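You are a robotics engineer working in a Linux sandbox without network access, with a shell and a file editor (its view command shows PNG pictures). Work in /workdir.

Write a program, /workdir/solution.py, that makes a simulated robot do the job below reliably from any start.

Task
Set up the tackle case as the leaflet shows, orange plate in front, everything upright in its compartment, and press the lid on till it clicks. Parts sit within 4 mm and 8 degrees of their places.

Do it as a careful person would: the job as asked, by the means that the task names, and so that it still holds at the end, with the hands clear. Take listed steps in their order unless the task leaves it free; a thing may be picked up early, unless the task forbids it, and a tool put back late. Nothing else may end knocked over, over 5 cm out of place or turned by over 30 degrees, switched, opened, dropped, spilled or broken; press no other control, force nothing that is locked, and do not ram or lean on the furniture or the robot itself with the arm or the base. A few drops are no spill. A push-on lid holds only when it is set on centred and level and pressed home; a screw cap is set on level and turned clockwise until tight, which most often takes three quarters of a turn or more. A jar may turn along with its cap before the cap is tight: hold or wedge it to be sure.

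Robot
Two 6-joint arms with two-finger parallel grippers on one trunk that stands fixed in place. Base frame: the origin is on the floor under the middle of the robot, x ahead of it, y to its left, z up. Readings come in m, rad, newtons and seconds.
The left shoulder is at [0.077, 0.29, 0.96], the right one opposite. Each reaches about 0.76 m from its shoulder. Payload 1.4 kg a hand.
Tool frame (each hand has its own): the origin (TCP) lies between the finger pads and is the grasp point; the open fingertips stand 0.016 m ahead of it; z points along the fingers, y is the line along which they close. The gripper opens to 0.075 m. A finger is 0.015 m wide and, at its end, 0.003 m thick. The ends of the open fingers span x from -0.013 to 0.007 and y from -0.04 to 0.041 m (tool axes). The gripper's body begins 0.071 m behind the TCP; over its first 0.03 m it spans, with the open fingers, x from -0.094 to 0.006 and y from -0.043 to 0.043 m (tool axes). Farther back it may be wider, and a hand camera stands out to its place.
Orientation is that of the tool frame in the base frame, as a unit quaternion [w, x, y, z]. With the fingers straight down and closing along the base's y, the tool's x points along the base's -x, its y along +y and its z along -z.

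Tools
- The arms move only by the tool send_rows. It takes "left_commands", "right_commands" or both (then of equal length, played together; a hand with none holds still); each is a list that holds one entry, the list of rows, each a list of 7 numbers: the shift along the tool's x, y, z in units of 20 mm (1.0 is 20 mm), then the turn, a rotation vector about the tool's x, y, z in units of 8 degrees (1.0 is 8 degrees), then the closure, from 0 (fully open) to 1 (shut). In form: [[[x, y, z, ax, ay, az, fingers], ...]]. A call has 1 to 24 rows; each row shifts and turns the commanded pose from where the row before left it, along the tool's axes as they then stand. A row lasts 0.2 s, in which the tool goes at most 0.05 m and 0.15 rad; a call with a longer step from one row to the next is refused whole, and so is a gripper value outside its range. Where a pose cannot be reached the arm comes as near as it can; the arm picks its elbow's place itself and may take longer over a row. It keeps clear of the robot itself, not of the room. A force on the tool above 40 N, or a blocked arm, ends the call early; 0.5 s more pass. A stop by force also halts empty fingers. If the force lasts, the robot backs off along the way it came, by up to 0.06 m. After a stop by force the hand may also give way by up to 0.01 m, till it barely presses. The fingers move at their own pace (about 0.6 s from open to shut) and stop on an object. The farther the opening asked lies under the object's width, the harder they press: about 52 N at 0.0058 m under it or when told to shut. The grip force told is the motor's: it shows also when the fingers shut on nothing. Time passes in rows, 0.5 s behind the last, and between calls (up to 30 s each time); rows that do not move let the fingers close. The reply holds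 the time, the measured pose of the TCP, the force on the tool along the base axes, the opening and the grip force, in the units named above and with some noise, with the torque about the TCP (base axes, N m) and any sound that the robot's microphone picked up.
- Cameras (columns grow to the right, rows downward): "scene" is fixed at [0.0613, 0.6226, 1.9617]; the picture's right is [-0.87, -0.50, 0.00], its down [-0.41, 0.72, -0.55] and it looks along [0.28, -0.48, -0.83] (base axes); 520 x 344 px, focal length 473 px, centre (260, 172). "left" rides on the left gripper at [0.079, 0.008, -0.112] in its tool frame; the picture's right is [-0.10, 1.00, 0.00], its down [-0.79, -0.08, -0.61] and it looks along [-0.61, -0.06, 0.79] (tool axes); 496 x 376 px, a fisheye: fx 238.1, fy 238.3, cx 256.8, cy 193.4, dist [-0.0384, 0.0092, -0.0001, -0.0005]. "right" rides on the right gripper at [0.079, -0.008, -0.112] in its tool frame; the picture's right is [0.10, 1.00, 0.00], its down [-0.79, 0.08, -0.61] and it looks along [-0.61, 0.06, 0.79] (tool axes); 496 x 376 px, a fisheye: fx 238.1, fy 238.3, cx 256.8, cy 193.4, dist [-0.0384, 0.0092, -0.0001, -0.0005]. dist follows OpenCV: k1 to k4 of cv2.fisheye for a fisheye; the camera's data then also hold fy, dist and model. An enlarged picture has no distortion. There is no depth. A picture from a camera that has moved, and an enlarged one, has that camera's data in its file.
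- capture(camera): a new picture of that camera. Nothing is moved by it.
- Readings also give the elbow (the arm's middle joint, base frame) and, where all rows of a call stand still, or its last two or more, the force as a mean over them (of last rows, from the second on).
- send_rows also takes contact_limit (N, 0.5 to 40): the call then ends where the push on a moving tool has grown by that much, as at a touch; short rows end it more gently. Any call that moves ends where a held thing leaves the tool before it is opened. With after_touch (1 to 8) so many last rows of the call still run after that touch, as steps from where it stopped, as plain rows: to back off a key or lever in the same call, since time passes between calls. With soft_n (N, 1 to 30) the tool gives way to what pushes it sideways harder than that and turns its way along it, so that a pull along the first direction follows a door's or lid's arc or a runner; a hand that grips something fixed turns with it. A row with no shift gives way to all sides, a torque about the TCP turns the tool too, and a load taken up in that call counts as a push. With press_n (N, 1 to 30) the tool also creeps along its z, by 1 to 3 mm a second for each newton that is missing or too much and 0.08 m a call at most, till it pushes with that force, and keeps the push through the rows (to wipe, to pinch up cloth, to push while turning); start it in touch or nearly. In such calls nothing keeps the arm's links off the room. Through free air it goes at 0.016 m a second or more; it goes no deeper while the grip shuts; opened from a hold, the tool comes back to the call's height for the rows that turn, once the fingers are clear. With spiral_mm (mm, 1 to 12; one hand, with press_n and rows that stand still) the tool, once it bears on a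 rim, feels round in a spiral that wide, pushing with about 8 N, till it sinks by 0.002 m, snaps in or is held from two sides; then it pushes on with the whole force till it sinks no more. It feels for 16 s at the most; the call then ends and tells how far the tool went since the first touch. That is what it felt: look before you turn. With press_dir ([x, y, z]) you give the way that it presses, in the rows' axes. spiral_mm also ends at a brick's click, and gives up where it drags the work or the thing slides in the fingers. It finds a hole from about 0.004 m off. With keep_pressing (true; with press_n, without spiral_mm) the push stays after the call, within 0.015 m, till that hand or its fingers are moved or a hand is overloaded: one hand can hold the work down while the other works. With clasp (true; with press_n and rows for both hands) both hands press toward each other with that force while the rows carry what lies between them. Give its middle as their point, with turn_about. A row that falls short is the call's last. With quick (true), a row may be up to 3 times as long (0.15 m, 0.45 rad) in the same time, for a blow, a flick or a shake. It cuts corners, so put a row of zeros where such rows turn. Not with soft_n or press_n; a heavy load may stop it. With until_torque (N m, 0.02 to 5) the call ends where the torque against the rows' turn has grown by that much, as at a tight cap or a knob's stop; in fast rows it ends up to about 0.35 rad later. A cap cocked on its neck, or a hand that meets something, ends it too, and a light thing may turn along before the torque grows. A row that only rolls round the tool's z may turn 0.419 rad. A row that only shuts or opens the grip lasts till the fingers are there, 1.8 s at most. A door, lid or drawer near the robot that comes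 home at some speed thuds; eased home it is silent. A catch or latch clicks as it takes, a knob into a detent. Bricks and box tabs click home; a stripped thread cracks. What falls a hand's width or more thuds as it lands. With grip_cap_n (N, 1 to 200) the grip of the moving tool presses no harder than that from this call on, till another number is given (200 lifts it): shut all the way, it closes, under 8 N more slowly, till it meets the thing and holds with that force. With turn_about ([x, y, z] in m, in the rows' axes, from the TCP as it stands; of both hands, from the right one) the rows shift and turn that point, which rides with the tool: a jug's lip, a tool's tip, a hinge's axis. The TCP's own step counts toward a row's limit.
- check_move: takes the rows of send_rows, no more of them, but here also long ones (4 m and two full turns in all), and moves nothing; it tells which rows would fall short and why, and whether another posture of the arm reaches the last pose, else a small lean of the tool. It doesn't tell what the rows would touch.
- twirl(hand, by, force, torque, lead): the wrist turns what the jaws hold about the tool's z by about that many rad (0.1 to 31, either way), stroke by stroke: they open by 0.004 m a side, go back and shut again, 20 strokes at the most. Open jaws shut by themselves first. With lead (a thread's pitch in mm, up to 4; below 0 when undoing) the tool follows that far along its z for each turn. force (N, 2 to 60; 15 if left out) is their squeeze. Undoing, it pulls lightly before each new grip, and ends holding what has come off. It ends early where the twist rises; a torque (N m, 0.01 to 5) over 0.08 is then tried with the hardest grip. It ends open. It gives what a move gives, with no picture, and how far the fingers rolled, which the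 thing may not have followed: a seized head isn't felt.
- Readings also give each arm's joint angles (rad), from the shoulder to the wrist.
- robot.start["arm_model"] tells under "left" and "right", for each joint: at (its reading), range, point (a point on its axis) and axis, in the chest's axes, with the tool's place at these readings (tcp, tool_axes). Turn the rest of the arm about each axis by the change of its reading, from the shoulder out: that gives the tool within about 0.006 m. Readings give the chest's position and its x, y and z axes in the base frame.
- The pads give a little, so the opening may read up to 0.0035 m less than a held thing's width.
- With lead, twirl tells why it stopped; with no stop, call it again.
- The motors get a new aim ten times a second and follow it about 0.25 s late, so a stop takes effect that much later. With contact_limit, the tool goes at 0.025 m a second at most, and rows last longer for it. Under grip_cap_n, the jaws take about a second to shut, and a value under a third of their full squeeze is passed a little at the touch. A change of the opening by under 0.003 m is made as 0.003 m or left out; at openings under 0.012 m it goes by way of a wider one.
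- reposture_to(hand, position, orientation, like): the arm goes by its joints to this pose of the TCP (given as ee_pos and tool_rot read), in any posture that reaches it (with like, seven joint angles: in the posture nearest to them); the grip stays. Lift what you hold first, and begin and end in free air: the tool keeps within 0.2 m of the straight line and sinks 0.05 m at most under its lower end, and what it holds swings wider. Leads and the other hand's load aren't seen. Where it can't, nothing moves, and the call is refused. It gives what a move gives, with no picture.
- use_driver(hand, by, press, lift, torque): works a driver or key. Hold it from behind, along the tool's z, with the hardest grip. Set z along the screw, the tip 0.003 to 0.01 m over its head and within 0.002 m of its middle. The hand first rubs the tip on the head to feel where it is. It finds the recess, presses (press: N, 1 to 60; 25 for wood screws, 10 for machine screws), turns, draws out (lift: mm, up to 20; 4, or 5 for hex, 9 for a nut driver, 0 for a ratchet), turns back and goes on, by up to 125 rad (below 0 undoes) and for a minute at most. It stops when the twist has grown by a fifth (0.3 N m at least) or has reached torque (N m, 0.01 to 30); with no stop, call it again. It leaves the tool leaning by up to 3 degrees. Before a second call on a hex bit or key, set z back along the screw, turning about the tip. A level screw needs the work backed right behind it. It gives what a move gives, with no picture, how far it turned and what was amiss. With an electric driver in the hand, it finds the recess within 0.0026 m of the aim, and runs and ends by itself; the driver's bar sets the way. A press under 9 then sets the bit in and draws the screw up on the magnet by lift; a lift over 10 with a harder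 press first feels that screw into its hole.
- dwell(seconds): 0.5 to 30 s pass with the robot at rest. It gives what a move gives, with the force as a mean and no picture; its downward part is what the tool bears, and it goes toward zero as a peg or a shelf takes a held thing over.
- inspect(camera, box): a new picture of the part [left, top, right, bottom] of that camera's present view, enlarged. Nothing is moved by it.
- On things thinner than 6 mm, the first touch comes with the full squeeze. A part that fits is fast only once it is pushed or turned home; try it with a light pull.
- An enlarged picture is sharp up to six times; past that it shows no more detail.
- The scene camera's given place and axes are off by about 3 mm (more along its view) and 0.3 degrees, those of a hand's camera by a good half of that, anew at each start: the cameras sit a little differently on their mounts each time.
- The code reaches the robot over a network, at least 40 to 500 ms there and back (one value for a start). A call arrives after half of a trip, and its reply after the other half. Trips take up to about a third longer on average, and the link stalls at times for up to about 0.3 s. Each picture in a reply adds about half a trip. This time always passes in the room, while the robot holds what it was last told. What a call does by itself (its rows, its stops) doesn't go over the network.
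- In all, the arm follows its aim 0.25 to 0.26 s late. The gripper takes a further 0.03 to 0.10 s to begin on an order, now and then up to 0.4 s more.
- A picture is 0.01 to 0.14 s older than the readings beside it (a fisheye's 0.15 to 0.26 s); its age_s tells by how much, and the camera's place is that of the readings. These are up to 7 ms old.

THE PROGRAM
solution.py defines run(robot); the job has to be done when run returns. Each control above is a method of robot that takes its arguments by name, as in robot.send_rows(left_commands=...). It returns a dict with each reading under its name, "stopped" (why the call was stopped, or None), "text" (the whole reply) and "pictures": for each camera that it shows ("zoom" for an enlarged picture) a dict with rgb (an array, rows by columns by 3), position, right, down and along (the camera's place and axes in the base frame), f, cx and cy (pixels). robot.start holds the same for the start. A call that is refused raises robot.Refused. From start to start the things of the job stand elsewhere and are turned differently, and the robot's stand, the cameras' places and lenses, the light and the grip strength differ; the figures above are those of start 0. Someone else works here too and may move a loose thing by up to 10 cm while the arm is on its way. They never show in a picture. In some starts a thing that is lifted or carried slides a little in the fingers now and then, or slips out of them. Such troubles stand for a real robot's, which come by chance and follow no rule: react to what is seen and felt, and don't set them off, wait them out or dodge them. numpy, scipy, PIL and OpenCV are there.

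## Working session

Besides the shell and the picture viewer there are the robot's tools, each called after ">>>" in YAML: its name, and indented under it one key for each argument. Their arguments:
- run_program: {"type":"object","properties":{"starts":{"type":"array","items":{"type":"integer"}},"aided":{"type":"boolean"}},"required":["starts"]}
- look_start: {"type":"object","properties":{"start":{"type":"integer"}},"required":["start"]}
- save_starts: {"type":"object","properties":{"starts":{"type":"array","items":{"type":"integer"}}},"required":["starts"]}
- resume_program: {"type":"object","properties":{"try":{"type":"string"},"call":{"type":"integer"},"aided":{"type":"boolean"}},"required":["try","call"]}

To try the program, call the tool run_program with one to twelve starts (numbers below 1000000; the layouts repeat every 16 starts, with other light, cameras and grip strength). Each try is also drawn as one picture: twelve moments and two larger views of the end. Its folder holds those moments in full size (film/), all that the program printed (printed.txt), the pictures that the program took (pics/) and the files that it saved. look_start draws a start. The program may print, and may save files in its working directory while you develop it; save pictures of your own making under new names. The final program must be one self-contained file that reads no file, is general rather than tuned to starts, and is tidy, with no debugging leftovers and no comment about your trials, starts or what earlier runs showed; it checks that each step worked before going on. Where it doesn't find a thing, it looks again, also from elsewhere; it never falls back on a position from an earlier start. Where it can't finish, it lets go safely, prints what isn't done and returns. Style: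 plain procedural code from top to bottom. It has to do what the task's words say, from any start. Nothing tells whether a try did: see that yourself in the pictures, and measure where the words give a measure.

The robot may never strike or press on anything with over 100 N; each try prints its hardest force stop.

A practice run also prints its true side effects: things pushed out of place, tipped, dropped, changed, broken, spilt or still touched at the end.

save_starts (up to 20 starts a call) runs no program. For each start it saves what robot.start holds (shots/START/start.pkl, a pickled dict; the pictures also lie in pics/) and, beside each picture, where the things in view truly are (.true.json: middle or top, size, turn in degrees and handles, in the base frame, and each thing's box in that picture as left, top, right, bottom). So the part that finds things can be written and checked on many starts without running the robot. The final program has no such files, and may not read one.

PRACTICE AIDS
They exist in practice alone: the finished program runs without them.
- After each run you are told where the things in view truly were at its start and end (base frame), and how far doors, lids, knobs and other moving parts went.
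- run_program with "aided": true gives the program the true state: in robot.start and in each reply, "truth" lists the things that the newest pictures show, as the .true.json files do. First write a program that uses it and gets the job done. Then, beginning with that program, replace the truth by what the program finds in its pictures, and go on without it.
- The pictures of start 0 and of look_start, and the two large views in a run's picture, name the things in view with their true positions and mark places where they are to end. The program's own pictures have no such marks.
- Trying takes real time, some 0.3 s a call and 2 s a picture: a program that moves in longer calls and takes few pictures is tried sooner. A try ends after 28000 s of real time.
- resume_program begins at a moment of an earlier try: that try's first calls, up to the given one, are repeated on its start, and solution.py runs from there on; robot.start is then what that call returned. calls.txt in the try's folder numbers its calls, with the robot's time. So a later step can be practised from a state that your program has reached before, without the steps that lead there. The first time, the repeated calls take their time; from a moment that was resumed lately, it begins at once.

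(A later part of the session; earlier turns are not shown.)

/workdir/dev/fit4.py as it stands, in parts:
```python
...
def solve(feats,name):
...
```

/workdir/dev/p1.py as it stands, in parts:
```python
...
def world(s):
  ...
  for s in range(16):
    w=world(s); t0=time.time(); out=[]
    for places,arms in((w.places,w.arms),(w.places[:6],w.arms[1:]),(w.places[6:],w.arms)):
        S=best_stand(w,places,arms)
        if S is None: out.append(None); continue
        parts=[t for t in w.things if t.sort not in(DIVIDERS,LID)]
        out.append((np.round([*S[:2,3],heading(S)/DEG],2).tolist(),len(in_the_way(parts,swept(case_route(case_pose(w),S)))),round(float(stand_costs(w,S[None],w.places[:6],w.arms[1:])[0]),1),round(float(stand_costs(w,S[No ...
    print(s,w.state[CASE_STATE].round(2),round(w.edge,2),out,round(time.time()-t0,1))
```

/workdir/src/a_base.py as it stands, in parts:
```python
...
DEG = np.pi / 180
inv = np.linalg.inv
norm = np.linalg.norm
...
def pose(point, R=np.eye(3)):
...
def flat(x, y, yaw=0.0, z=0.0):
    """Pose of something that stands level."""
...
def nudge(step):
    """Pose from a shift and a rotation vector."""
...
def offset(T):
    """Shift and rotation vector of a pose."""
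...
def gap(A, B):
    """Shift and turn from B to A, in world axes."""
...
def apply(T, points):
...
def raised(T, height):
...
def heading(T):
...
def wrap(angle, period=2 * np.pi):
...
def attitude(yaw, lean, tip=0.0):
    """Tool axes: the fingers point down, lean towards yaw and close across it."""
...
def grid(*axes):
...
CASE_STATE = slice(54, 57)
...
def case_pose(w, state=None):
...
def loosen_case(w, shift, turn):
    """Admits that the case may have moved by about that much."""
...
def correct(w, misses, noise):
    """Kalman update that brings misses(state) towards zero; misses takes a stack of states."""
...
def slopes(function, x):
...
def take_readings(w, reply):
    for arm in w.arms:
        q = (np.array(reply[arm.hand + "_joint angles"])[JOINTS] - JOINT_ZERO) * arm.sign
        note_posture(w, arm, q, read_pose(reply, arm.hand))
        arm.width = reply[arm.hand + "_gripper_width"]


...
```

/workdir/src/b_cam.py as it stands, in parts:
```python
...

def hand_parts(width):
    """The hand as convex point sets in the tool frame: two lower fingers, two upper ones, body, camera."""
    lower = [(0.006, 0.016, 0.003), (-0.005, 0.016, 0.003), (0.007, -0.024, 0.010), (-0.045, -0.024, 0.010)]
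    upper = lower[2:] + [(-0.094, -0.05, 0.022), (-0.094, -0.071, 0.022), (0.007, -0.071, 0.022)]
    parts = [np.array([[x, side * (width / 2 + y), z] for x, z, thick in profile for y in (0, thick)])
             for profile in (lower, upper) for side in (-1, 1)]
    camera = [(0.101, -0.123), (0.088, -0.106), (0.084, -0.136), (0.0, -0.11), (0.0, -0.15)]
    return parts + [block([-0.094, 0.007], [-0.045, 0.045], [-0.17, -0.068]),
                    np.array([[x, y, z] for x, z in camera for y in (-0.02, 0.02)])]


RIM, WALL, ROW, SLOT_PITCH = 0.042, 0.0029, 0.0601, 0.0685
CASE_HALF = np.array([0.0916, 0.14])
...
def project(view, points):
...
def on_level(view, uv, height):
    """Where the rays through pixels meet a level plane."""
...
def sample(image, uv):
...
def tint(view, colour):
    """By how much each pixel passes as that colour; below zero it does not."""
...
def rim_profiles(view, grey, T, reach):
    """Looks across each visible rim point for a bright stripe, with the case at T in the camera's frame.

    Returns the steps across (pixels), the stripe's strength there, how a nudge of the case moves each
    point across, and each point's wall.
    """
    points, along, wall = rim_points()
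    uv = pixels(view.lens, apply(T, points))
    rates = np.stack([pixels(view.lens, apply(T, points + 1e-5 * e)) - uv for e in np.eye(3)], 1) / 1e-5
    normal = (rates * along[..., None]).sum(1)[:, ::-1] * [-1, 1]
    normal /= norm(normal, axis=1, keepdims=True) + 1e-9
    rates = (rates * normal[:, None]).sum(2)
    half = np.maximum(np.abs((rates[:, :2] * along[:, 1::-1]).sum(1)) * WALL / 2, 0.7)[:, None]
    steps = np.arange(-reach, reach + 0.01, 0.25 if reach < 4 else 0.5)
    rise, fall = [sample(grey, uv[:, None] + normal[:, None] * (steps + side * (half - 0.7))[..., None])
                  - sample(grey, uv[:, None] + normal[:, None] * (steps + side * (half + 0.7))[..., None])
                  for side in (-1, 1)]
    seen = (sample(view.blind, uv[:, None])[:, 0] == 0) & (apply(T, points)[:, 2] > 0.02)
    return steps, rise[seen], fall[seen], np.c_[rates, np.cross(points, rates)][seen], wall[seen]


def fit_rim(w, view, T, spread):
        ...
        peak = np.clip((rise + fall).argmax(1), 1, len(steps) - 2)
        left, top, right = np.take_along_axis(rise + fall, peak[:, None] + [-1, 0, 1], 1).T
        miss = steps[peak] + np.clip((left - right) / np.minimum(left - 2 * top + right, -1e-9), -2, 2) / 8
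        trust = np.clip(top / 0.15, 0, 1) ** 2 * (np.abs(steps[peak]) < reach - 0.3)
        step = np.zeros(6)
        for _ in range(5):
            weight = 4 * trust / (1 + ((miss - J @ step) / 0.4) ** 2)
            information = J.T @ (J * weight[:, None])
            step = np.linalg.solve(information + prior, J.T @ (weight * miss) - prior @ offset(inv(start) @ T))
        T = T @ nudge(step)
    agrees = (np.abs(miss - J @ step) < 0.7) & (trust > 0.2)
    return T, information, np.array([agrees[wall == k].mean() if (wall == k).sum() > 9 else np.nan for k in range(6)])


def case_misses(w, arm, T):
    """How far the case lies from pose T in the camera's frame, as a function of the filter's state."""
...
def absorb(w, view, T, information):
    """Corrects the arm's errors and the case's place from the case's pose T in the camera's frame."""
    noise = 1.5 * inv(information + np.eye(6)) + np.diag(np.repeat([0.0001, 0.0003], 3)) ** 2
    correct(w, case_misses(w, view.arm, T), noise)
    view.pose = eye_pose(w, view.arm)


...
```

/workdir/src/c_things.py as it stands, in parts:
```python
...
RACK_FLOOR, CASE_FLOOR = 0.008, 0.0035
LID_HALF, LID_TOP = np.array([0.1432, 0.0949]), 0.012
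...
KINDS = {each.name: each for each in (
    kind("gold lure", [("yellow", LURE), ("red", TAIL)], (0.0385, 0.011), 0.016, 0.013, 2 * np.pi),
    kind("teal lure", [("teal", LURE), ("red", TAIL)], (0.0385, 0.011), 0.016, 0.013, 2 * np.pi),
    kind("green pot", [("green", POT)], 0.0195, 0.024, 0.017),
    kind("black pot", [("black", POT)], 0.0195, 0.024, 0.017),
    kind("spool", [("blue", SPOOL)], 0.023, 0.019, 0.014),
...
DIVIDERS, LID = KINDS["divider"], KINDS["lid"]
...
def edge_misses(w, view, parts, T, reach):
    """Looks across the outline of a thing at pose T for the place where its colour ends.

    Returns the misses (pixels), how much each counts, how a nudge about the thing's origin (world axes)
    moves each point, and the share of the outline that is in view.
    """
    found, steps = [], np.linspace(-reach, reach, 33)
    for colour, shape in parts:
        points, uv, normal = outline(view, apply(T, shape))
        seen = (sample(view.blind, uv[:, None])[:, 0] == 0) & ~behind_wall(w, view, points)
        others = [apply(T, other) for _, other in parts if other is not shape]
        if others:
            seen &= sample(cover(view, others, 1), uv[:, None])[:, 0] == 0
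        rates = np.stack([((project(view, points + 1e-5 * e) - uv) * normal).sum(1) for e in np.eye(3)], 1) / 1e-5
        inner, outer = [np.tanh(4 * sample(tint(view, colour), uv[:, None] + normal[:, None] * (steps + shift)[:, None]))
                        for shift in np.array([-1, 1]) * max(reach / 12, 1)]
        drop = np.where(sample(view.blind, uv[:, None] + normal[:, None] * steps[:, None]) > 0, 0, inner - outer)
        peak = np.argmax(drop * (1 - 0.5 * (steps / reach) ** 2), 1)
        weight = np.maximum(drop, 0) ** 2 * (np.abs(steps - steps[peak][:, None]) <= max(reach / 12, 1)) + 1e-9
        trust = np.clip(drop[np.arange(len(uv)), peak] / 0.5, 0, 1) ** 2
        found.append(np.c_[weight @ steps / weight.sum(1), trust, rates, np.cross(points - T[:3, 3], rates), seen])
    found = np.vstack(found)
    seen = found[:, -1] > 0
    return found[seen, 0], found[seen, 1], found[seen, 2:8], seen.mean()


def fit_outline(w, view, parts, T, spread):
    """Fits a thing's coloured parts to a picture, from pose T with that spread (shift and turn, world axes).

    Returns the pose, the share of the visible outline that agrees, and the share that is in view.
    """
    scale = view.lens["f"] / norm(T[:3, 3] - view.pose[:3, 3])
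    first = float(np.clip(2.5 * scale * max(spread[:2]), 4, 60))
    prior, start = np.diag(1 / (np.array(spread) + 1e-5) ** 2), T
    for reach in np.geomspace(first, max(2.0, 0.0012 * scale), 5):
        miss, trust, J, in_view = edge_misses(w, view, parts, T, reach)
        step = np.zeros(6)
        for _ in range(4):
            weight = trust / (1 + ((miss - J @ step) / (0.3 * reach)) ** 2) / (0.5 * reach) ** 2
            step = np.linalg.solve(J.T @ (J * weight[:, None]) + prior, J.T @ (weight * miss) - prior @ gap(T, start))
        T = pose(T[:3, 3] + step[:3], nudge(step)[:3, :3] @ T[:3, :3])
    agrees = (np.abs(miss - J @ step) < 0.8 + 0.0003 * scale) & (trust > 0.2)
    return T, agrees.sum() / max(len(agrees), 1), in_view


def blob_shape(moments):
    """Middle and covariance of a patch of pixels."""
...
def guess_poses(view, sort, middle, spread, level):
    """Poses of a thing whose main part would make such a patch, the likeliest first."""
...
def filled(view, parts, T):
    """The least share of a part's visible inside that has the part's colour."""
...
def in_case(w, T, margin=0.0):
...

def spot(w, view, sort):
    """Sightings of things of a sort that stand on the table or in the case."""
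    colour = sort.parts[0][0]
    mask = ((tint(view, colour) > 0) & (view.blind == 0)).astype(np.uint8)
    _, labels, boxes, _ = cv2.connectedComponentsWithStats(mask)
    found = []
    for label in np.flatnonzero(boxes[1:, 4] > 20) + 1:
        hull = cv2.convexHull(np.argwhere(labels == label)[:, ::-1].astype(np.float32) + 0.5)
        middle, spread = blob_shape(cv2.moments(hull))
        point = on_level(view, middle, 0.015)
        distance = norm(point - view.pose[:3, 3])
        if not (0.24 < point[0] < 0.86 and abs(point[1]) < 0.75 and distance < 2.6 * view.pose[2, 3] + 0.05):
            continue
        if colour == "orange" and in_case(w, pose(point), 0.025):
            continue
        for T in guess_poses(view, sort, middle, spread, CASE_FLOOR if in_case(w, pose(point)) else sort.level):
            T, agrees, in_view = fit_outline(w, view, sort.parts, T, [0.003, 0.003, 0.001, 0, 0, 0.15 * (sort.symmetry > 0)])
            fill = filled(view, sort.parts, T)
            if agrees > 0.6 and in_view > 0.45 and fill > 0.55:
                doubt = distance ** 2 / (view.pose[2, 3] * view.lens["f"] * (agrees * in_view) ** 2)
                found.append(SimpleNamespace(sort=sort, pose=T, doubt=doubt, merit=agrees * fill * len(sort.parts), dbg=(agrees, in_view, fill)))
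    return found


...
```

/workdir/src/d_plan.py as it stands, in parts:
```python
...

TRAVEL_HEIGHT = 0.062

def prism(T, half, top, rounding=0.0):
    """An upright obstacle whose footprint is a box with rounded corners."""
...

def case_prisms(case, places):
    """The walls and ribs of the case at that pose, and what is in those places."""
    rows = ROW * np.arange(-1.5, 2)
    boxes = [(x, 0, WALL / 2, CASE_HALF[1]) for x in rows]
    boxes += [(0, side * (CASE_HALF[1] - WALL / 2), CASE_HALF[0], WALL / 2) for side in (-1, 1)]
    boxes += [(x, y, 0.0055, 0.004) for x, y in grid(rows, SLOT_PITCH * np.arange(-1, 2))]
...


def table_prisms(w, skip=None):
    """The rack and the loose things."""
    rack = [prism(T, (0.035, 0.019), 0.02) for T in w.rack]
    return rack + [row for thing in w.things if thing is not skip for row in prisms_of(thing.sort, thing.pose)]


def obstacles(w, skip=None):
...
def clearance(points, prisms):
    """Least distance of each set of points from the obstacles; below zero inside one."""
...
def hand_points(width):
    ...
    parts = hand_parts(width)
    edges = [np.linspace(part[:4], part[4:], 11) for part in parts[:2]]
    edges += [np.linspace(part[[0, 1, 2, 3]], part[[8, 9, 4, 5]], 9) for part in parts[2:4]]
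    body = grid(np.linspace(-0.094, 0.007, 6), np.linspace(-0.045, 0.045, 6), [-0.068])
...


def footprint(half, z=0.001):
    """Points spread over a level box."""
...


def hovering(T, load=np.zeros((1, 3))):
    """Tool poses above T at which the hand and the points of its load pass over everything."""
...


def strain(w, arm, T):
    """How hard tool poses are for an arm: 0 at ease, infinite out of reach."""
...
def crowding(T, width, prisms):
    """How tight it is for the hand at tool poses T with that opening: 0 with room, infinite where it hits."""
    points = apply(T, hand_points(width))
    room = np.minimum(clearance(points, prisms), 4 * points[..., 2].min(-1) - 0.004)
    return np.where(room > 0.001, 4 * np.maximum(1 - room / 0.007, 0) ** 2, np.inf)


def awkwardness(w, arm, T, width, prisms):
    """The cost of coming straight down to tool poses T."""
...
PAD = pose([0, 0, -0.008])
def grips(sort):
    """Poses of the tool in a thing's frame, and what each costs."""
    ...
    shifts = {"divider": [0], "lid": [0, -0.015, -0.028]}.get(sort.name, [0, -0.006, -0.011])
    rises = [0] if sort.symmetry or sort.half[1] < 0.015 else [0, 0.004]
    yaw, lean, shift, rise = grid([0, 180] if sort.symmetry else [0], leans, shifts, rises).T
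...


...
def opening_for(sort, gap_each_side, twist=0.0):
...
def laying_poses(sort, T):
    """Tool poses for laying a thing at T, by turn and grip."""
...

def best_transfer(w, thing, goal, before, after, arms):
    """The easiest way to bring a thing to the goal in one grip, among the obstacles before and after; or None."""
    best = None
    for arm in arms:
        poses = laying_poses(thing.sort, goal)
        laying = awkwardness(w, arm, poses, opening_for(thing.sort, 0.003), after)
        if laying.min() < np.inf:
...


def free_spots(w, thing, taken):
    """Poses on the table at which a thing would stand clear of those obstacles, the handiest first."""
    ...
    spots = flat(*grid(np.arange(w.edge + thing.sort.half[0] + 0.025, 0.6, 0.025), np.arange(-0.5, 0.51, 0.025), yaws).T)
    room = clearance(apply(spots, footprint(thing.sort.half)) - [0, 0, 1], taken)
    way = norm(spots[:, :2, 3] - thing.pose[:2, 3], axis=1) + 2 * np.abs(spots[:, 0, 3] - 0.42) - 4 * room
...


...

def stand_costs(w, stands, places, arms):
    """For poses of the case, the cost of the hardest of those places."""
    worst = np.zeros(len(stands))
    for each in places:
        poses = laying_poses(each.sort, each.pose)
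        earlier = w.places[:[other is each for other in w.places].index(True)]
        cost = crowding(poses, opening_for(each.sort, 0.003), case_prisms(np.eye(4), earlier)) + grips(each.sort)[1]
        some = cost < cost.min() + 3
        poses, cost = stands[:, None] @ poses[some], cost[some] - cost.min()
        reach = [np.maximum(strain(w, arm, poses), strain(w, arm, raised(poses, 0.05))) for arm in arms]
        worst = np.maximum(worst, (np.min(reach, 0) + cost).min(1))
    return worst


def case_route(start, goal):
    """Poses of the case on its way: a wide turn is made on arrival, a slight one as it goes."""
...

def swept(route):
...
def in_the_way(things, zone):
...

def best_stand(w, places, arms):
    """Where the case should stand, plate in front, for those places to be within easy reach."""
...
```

```bash
cd /workdir && python3 - <<'EOF'
s=open('src/d_plan.py').read()
s=s.replace("part[4:], 11)","part[4:], 21)").replace("part[[8, 9, 4, 5]], 9)","part[[8, 9, 4, 5]], 19)")
s=s.replace("opening_for(thing.sort, 0.003)","opening_for(thing.sort, RELEASE_GAP)").replace("opening_for(each.sort, 0.003)","opening_for(each.sort, RELEASE_GAP)")
s=s.replace("TRAVEL_HEIGHT = 0.062","TRAVEL_HEIGHT, RELEASE_GAP = 0.062, 0.002").replace("room > 0.001, 4","room > 0.0005, 4")
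open('src/d_plan.py','w').write(s)
EOF
python3 dev/p1.py
```

```text
0 [ 0.57 -0.12  0.1 ] 0.27 [([0.45, -0.12, 0.0], 1, 0.0, 0.0), ([0.57, -0.12, 6.0], 0, 0.8, inf), ([0.45, -0.12, 0.0], 1, 0.0, 0.0)] 20.4
1 [ 0.56  0.05 -0.16] 0.3 [([0.46, 0.1, 10.0], 3, 2.3, 0.4), ([0.51, -0.0, 0.0], 1, 0.9, 2.8), ([0.46, 0.1, 10.0], 3, 2.3, 0.4)] 24.7
2 [0.62 0.07 2.95] 0.32 [([0.45, -0.02, 0.0], 2, 0.0, 0.1), ([0.45, -0.02, 0.0], 2, 0.0, 0.1), ([0.45, -0.02, 0.0], 2, 0.0, 0.1)] 27.9
3 [ 0.57 -0.12  0.05] 0.27 [([0.45, -0.12, 0.0], 3, 0.0, 0.0), ([0.57, -0.12, 3.0], 0, 0.9, inf), ([0.45, -0.12, 0.0], 3, 0.0, 0.0)] 23.2
4 [0.61 0.05 0.02] 0.39 [([0.48, -0.0, 0.0], 1, 0.4, 0.4), ([0.49, -0.0, 0.0], 1, 0.4, 1.3), ([0.48, -0.0, 0.0], 1, 0.4, 0.4)] 18.9
5 [ 0.55 -0.03 -0.05] 0.27 [([0.45, -0.0, 0.0], 2, 0.1, 0.1), ([0.53, -0.16, 0.0], 0, 0.0, 5.7), ([0.45, -0.0, 0.0], 2, 0.1, 0.1)] 17.6
6 [ 0.54 -0.1   0.  ] 0.26 [([0.48, -0.16, 0.0], 2, 0.0, 0.3), ([0.54, -0.1, 0.0], 0, 0.3, inf), ([0.48, -0.16, 0.0], 2, 0.0, 0.3)] 17.6
7 [ 0.66  0.06 -0.02] 0.38 [([0.53, 0.16, 20.0], 6, inf, 2.3), None, ([0.53, 0.16, 20.0], 6, inf, 2.3)] 12.8
8 [0.57 0.05 0.07] 0.32 [([0.45, 0.02, 0.0], 2, 0.2, 0.1), ([0.42, 0.02, 0.0], 2, 0.0, 0.1), ([0.45, 0.02, 0.0], 2, 0.2, 0.1)] 16.8
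9 [ 0.56 -0.06  3.28] 0.34 [([0.43, -0.06, 0.0], 2, 0.0, 0.3), ([0.49, -0.08, 0.0], 2, 0.0, 2.4), ([0.43, -0.06, 0.0], 2, 0.0, 0.3)] 18.7
10 [ 0.57 -0.01  0.12] 0.33 [([0.46, -0.0, 0.0], 3, 0.1, 0.3), ([0.56, -0.1, 0.0], 0, 0.5, inf), ([0.46, -0.0, 0.0], 3, 0.1, 0.3)] 16.7
11 [ 0.55 -0.06  0.03] 0.27 [([0.46, -0.06, 10.0], 1, 0.0, 0.3), ([0.55, -0.06, 2.0], 0, 0.9, inf), ([0.46, -0.06, 10.0], 1, 0.0, 0.3)] 15.1
12 [ 0.54 -0.07  0.03] 0.27 [([0.46, -0.02, 0.0], 2, 0.1, 0.4), ([0.54, -0.07, 2.0], 0, 0.4, inf), ([0.46, -0.02, 0.0], 2, 0.1, 0.4)] 15.6
13 [ 0.6  -0.2   3.05] 0.32 [([0.46, -0.14, 0.0], 2, 0.0, 0.1), ([0.53, -0.16, 0.0], 2, 0.0, 5.7), ([0.46, -0.14, 0.0], 2, 0.0, 0.1)] 18.2
14 [ 0.53 -0.07  0.02] 0.3 [([0.44, -0.1, 0.0], 2, 0.0, 0.1), ([0.53, -0.07, 1.0], 0, 0.3, inf), ([0.44, -0.1, 0.0], 2, 0.0, 0.1)] 15.4
15 [ 0.56 -0.12  0.09] 0.29 [([0.44, -0.04, 0.0], 2, 0.0, 0.1), ([0.56, -0.12, 5.0], 0, 0.3, inf), ([0.44, -0.04, 0.0], 2, 0.0, 0.1)] 16.2
```

```bash
cd /workdir && python3 - <<'EOF'
s=open('src/c_things.py').read()
s=s.replace('''how a nudge about the thing's origin (world axes)
    moves each point,''','''how a nudge of the thing
    moves each point,''')
s=s.replace("for e in np.eye(3)], 1) / 1e-5\n        inner","for e in T[:3, :3].T], 1) / 1e-5\n        inner")
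s=s.replace("np.cross(points - T[:3, 3], rates), seen]","np.cross(apply(inv(T), points), rates), seen]")
s=s.replace("(shift and turn, world axes).","(shifts and turns, its own axes).")
s=s.replace("prior @ gap(T, start))\n        T = pose(T[:3, 3] + step[:3], nudge(step)[:3, :3] @ T[:3, :3])","prior @ offset(inv(start) @ T))\n        T = T @ nudge(step)")
s=s.replace("max(spread[:2])","max(spread[:3])")
a=s.index("def spot(w, view, sort)")
s=s[:a]+'''def within(sort, T, point, margin):
    return bool((np.abs(apply(inv(T), point[None])[0, :2]) < sort.half + margin).all())


def share_of(view, colour, points):
    """The share of the visible points that has a colour; nan if most are hidden."""
    uv = project(view, points)[:, None]
    seen = sample(view.blind, uv) == 0
    return np.mean(sample(tint(view, colour), uv)[seen] > 0) if seen.mean() > 0.5 else np.nan


def near_enough(view, point):
    return norm(point - view.pose[:3, 3]) < 2.6 * view.pose[2, 3] + 0.05


def spot(w, view, sort):
    """Sightings of things of a sort that stand on the table or in the case."""
    colour = sort.parts[0][0]
    mask = ((tint(view, colour) > 0) & (view.blind == 0)).astype(np.uint8)
    _, labels, boxes, _ = cv2.connectedComponentsWithStats(mask)
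    found = []
    for label in np.flatnonzero(boxes[1:, 4] > 20) + 1:
        hull = cv2.convexHull(np.argwhere(labels == label)[:, ::-1].astype(np.float32) + 0.5)
        middle, spread = blob_shape(cv2.moments(hull))
        point = on_level(view, middle, 0.015)
        if not (0.24 < point[0] < 0.86 and abs(point[1]) < 0.8 and near_enough(view, point)):
            continue
        if colour == "orange" and in_case(w, pose(point), 0.025):
            continue
        for T in guess_poses(view, sort, middle, spread, CASE_FLOOR if in_case(w, pose(point)) else sort.level):
            T, agrees, in_view = fit_outline(w, view, sort.parts, T, standing(sort, 0.003))
            fill = filled(view, sort.parts, T)
            if agrees > 0.6 and in_view > 0.45 and fill > 0.55:
                doubt = norm(point - view.pose[:3, 3]) ** 2 / (view.pose[2, 3] * (agrees * in_view) ** 2)
                found.append(SimpleNamespace(sort=sort, pose=T, doubt=doubt, merit=agrees * fill * len(sort.parts)))
    return found


def standing(sort, shift):
    """The spread of a thing that stands level, within about that much of where it is expected."""
    return [shift, shift, 0.001, 0, 0, 30 * shift * (sort.symmetry > 0)]


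def overlap(a, b):
    return within(a.sort, a.pose, b.pose[:3, 3], 0.008) or within(b.sort, b.pose, a.pose[:3, 3], 0.008)


def notice(w, view):
    """Brings the list of loose things up to date with a picture."""
    w.things = [thing for thing in w.things if not (near_enough(view, thing.pose[:3, 3]) and share_of(
        view, "wood", apply(thing.pose, footprint(0.6 * thing.sort.half, thing.sort.height / 3))) > 0.8)]
    settled = [SimpleNamespace(sort=each.sort, pose=case_pose(w) @ each.pose) for each in w.places if each.filled]
    sorts = [sort for sort in KINDS.values() if any(each.sort is sort and not each.filled for each in w.places)]
    for seen in sorted((seen for sort in sorts for seen in spot(w, view, sort)), key=lambda seen: -seen.merit):
        if any(overlap(seen, other) for other in settled):
            continue
        settled.append(seen)
        known = [thing for thing in w.things if overlap(seen, thing)]
        if not known:
            w.things.append(seen)
        elif seen.doubt < known[0].doubt and (seen.sort is known[0].sort or seen.merit > known[0].merit):
            vars(known[0]).update(vars(seen))
    for thing in w.things:
        if thing.sort is DIVIDERS and not any(within(DIVIDERS, T, thing.pose[:3, 3], 0.018) for T in w.rack):
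            w.rack.append(thing.pose)
'''
open('src/c_things.py','w').write(s)

s=open('src/d_plan.py').read()
s=s.replace('''    rises = [0] if sort.symmetry or sort.half[1] < 0.015 else [0, 0.004]''','''    rises = [0, 0.004] if sort.height > 0.02 else [0]''')
a=s.index("def stand_costs"); b=s.index("def case_route")
s=s[:a]+'''def stand_costs(w, stands, places, arms):
    """For poses of the case, the cost of the hardest of those places."""
    worst = np.zeros(len(stands))
    for each in places:
        poses = laying_poses(each.sort, each.pose)
        earlier = w.places[:[other is each for other in w.places].index(True)]
        cost = crowding(poses, opening_for(each.sort, RELEASE_GAP), case_prisms(np.eye(4), earlier)) + grips(each.sort)[1]
        some, alive = cost < cost.min() + 4, worst < np.inf
        poses = raised(stands[alive, None] @ poses[some], 0.04)
        reach = np.min([strain(w, arm, poses) for arm in serving(w, each.sort)], 0)
        worst[alive] = np.maximum(worst[alive], (reach + cost[some] - cost.min()).min(1))
    return worst


'''.replace("places, arms):","places):")+s[b:]
a=s.index("def best_stand")
s=s[:a]+'''def best_stand(w, places, slack):
    """Where the case should stand, turned by slack at most, for those places to be within easy reach; or None."""
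    case = case_pose(w)
    xs = np.arange(max(w.edge + CASE_HALF[0] - 0.01, 0.43), 0.55, 0.015)
    stands = flat(*grid(xs, np.arange(-0.16, 0.17, 0.02), np.arange(-slack, slack + 0.01, 10 * DEG)).T)
    stands = np.concatenate([case[None], stands]) if abs(wrap(heading(case))) < slack + 6 * DEG else stands
    costs = stand_costs(w, stands, places) + (wrap(heading(stands)) / slack) ** 2
    costs += 3 * norm(stands[:, :2, 3] - case[:2, 3], axis=1) + 1.5 * np.any(stands != case, axis=(1, 2))
    parts = [thing for thing in w.things if thing.sort not in (DIVIDERS, LID) and not in_case(w, thing.pose)]
    fixed = [prism(T, RACK_CELL, 1) for T in w.rack] + [prism(thing.pose, LID_HALF, 1) for thing in loose(w, LID)]
    best, least = None, np.inf
    for k in np.argsort(costs):
        if costs[k] >= least:
            break
        route = case_route(case, stands[k])
        outline = apply(route, footprint(CASE_HALF))
        room = clearance(outline, fixed)
        if room.min() >= min(room[0], 0.01) and outline[..., 0].max() < w.back:
            cost = costs[k] + 0.4 * len(in_the_way(parts, swept(route))) * np.any(stands[k] != case)
            best, least = (stands[k], cost) if cost < least else (best, least)
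    return best


def best_stroke(w, route):
    """The arm and the grip on a wall that slide the case farthest along a route, and the poses that it covers."""
    long_walls = grid(ROW * np.arange(-1.5, 2), SLOT_PITCH * np.arange(-1.5, 2), [-90, 90], np.r_[-10:46:9])
    end_walls = grid(ROW * np.arange(-1, 2), np.array([-1, 1]) * (CASE_HALF[1] - WALL / 2), [0, 180], np.r_[-10:46:9])
    x, y, yaw, lean = np.vstack([long_walls, end_walls]).T
    holds = flat(x, y, yaw * DEG, RIM - 0.008) @ pose([0, 0, 0], attitude(0, lean * DEG)) @ PAD
    best = SimpleNamespace(cost=np.inf)
    for arm in w.arms:
        strains = np.array([strain(w, arm, raised(T @ holds, 0.02)) for T in route])
        strains[0] = awkwardness(w, arm, route[0] @ holds, WALL_OPENING, obstacles(w))
        strains = np.maximum.accumulate(strains) + 20 * np.hypot(x, y) + ((lean - 10) / 25) ** 2
        costs = strains[1:] + np.linspace(15, 0, len(route))[1:, None]
        steps, grip = np.unravel_index(costs.argmin(), costs.shape)
        if costs.min() < best.cost:
            best = SimpleNamespace(cost=costs.min(), arm=arm, hold=holds[grip], route=route[:steps + 2])
    return best
'''
s=s.replace("TRAVEL_HEIGHT, RELEASE_GAP = 0.062, 0.002","TRAVEL_HEIGHT, RELEASE_GAP, WALL_OPENING = 0.062, 0.002, 0.02\nRACK_CELL = (0.035, 0.019)")
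s=s.replace("prism(T, (0.035, 0.019), 0.02)","prism(T, RACK_CELL, 0.02)")
s=s.replace(''' - [0, 0, 1], taken)''',''', taken)''')
s=s.replace('''def best_transfer(w, thing, goal, before, after, arms):''','''def loose(w, sort):
    return [thing for thing in w.things if thing.sort is sort]


def serving(w, sort):
    """The arms that may pack a sort of thing: dividers and lid come from the side on which they were found."""
    if sort in (DIVIDERS, LID) and loose(w, sort):
        return [w.arms[int(np.mean([thing.pose[1, 3] for thing in loose(w, sort)]) < 0)]]
    return w.arms


def best_transfer(w, thing, goal, before, after):''').replace("    for arm in arms:\n        poses = laying","    for arm in w.arms:\n        poses = laying")
a=s.index("def footprint"); b=s.index("def hovering")
fp=s[a:b]; s=s[:a]+s[b:]
open('src/d_plan.py','w').write(s)
s=open('src/b_cam.py').read()
s=s.replace("def hand_parts(width)",fp+"def hand_parts(width)")
s=s.replace('''    correct(w, case_misses(w, view.arm, T), noise)
''','''    miss, H = slopes(case_misses(w, view.arm, T), w.state)
    if miss @ np.linalg.solve(H @ w.spread @ H.T + noise, miss) > 40:
        loosen_case(w, 0.01, 0.05)
    correct(w, case_misses(w, view.arm, T), noise)
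''')
open('src/b_cam.py','w').write(s)
s=open('dev/p1.py').read()
a=s.index("    w=world(s); t0")
s=s[:a]+'''    w=world(s); t0=time.time(); out=[]
    for places,slack in((w.places,10),(w.places[:6],40),(w.places[6:],10)):
        S=best_stand(w,places,slack*DEG)
        if S is None: out.append(None); continue
        parts=[t for t in w.things if t.sort not in(DIVIDERS,LID)]; R=case_route(case_pose(w),S); way=in_the_way(parts,swept(R))
        out.append((np.round([*S[:2,3],heading(S)/DEG],2).tolist(),len(way),round(float(stand_costs(w,S[None],places)[0]),1)))
        keep=w.things; w.things=[t for t in w.things if not any(t is u for u in way)]
        for k in range(5):
            b=best_stroke(w,case_route(case_pose(w),S))
            if b.cost==np.inf: out.append('stuck'); break
            out.append((b.arm.hand[0],(b.hold[:2,3]*100).round().tolist(),len(b.route),round(float(b.cost),1))); w.state[CASE_STATE]=*b.route[-1][:2,3],heading(b.route[-1])
            if np.allclose(b.route[-1],S): break
        w.things=keep
        if len(places)==17: break
    print(s,out,round(time.time()-t0,1))
'''
open('dev/p1.py','w').write(s)
EOF
python3 dev/p1.py
```

```text
0 [([0.46, -0.14, 0.0], 1, 0.0), ('r', [-3.0, -4.0], 11, 0.9)] 5.8
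1 [([0.44, -0.0, 0.0], 5, 0.1), ('l', [-3.0, 4.0], 11, 1.4)] 6.0
2 [([0.46, -0.0, 0.0], 2, 0.1), ('r', [3.0, 11.0], 23, 6.5), ('l', [-3.0, 4.0], 29, 0.9)] 6.1
3 [([0.44, -0.12, 0.0], 3, 0.0), ('r', [-3.0, -4.0], 11, 0.9)] 7.6
4 [([0.47, -0.0, 0.0], 1, 0.3), ('l', [-9.0, 4.0], 11, 2.0)] 7.1
5 [([0.43, -0.08, 0.0], 2, 0.0), ('r', [-3.0, -4.0], 11, 1.0)] 7.0
6 [([0.49, -0.16, 0.0], 2, 0.4), ('r', [-3.0, -4.0], 11, 0.9)] 6.0
7 [None, ([0.54, 0.1, 40.0], 5, 6.0), ('l', [-6.0, 14.0], 11, 3.5), ([0.46, 0.14, -10.0], 5, 0.9), ('l', [-3.0, 4.0], 29, 0.9)] 10.1
8 [([0.44, 0.02, 0.0], 2, 0.1), ('l', [-3.0, 4.0], 11, 1.4)] 6.7
9 [([0.43, -0.06, 0.0], 2, 0.2), ('r', [3.0, 10.0], 29, 3.3)] 6.9
10 [([0.44, -0.0, 0.0], 3, 0.1), ('r', [-9.0, -4.0], 11, 1.9)] 6.6
11 [([0.48, -0.02, 0.0], 2, 0.5), ('r', [-3.0, -4.0], 11, 0.9)] 5.9
12 [([0.46, -0.02, 0.0], 2, 0.3), ('r', [-3.0, -4.0], 11, 0.9)] 5.9
13 [([0.46, -0.14, 0.0], 2, 0.0), ('r', [3.0, 4.0], 28, 1.8), ('r', [-3.0, 3.0], 11, 0.9)] 6.4
14 [([0.44, -0.1, 0.0], 2, 0.0), ('r', [-3.0, -4.0], 11, 0.9)] 6.0
15 [([0.44, -0.02, 0.0], 2, 0.1), ('r', [-3.0, -4.0], 11, 0.9)] 6.1
```

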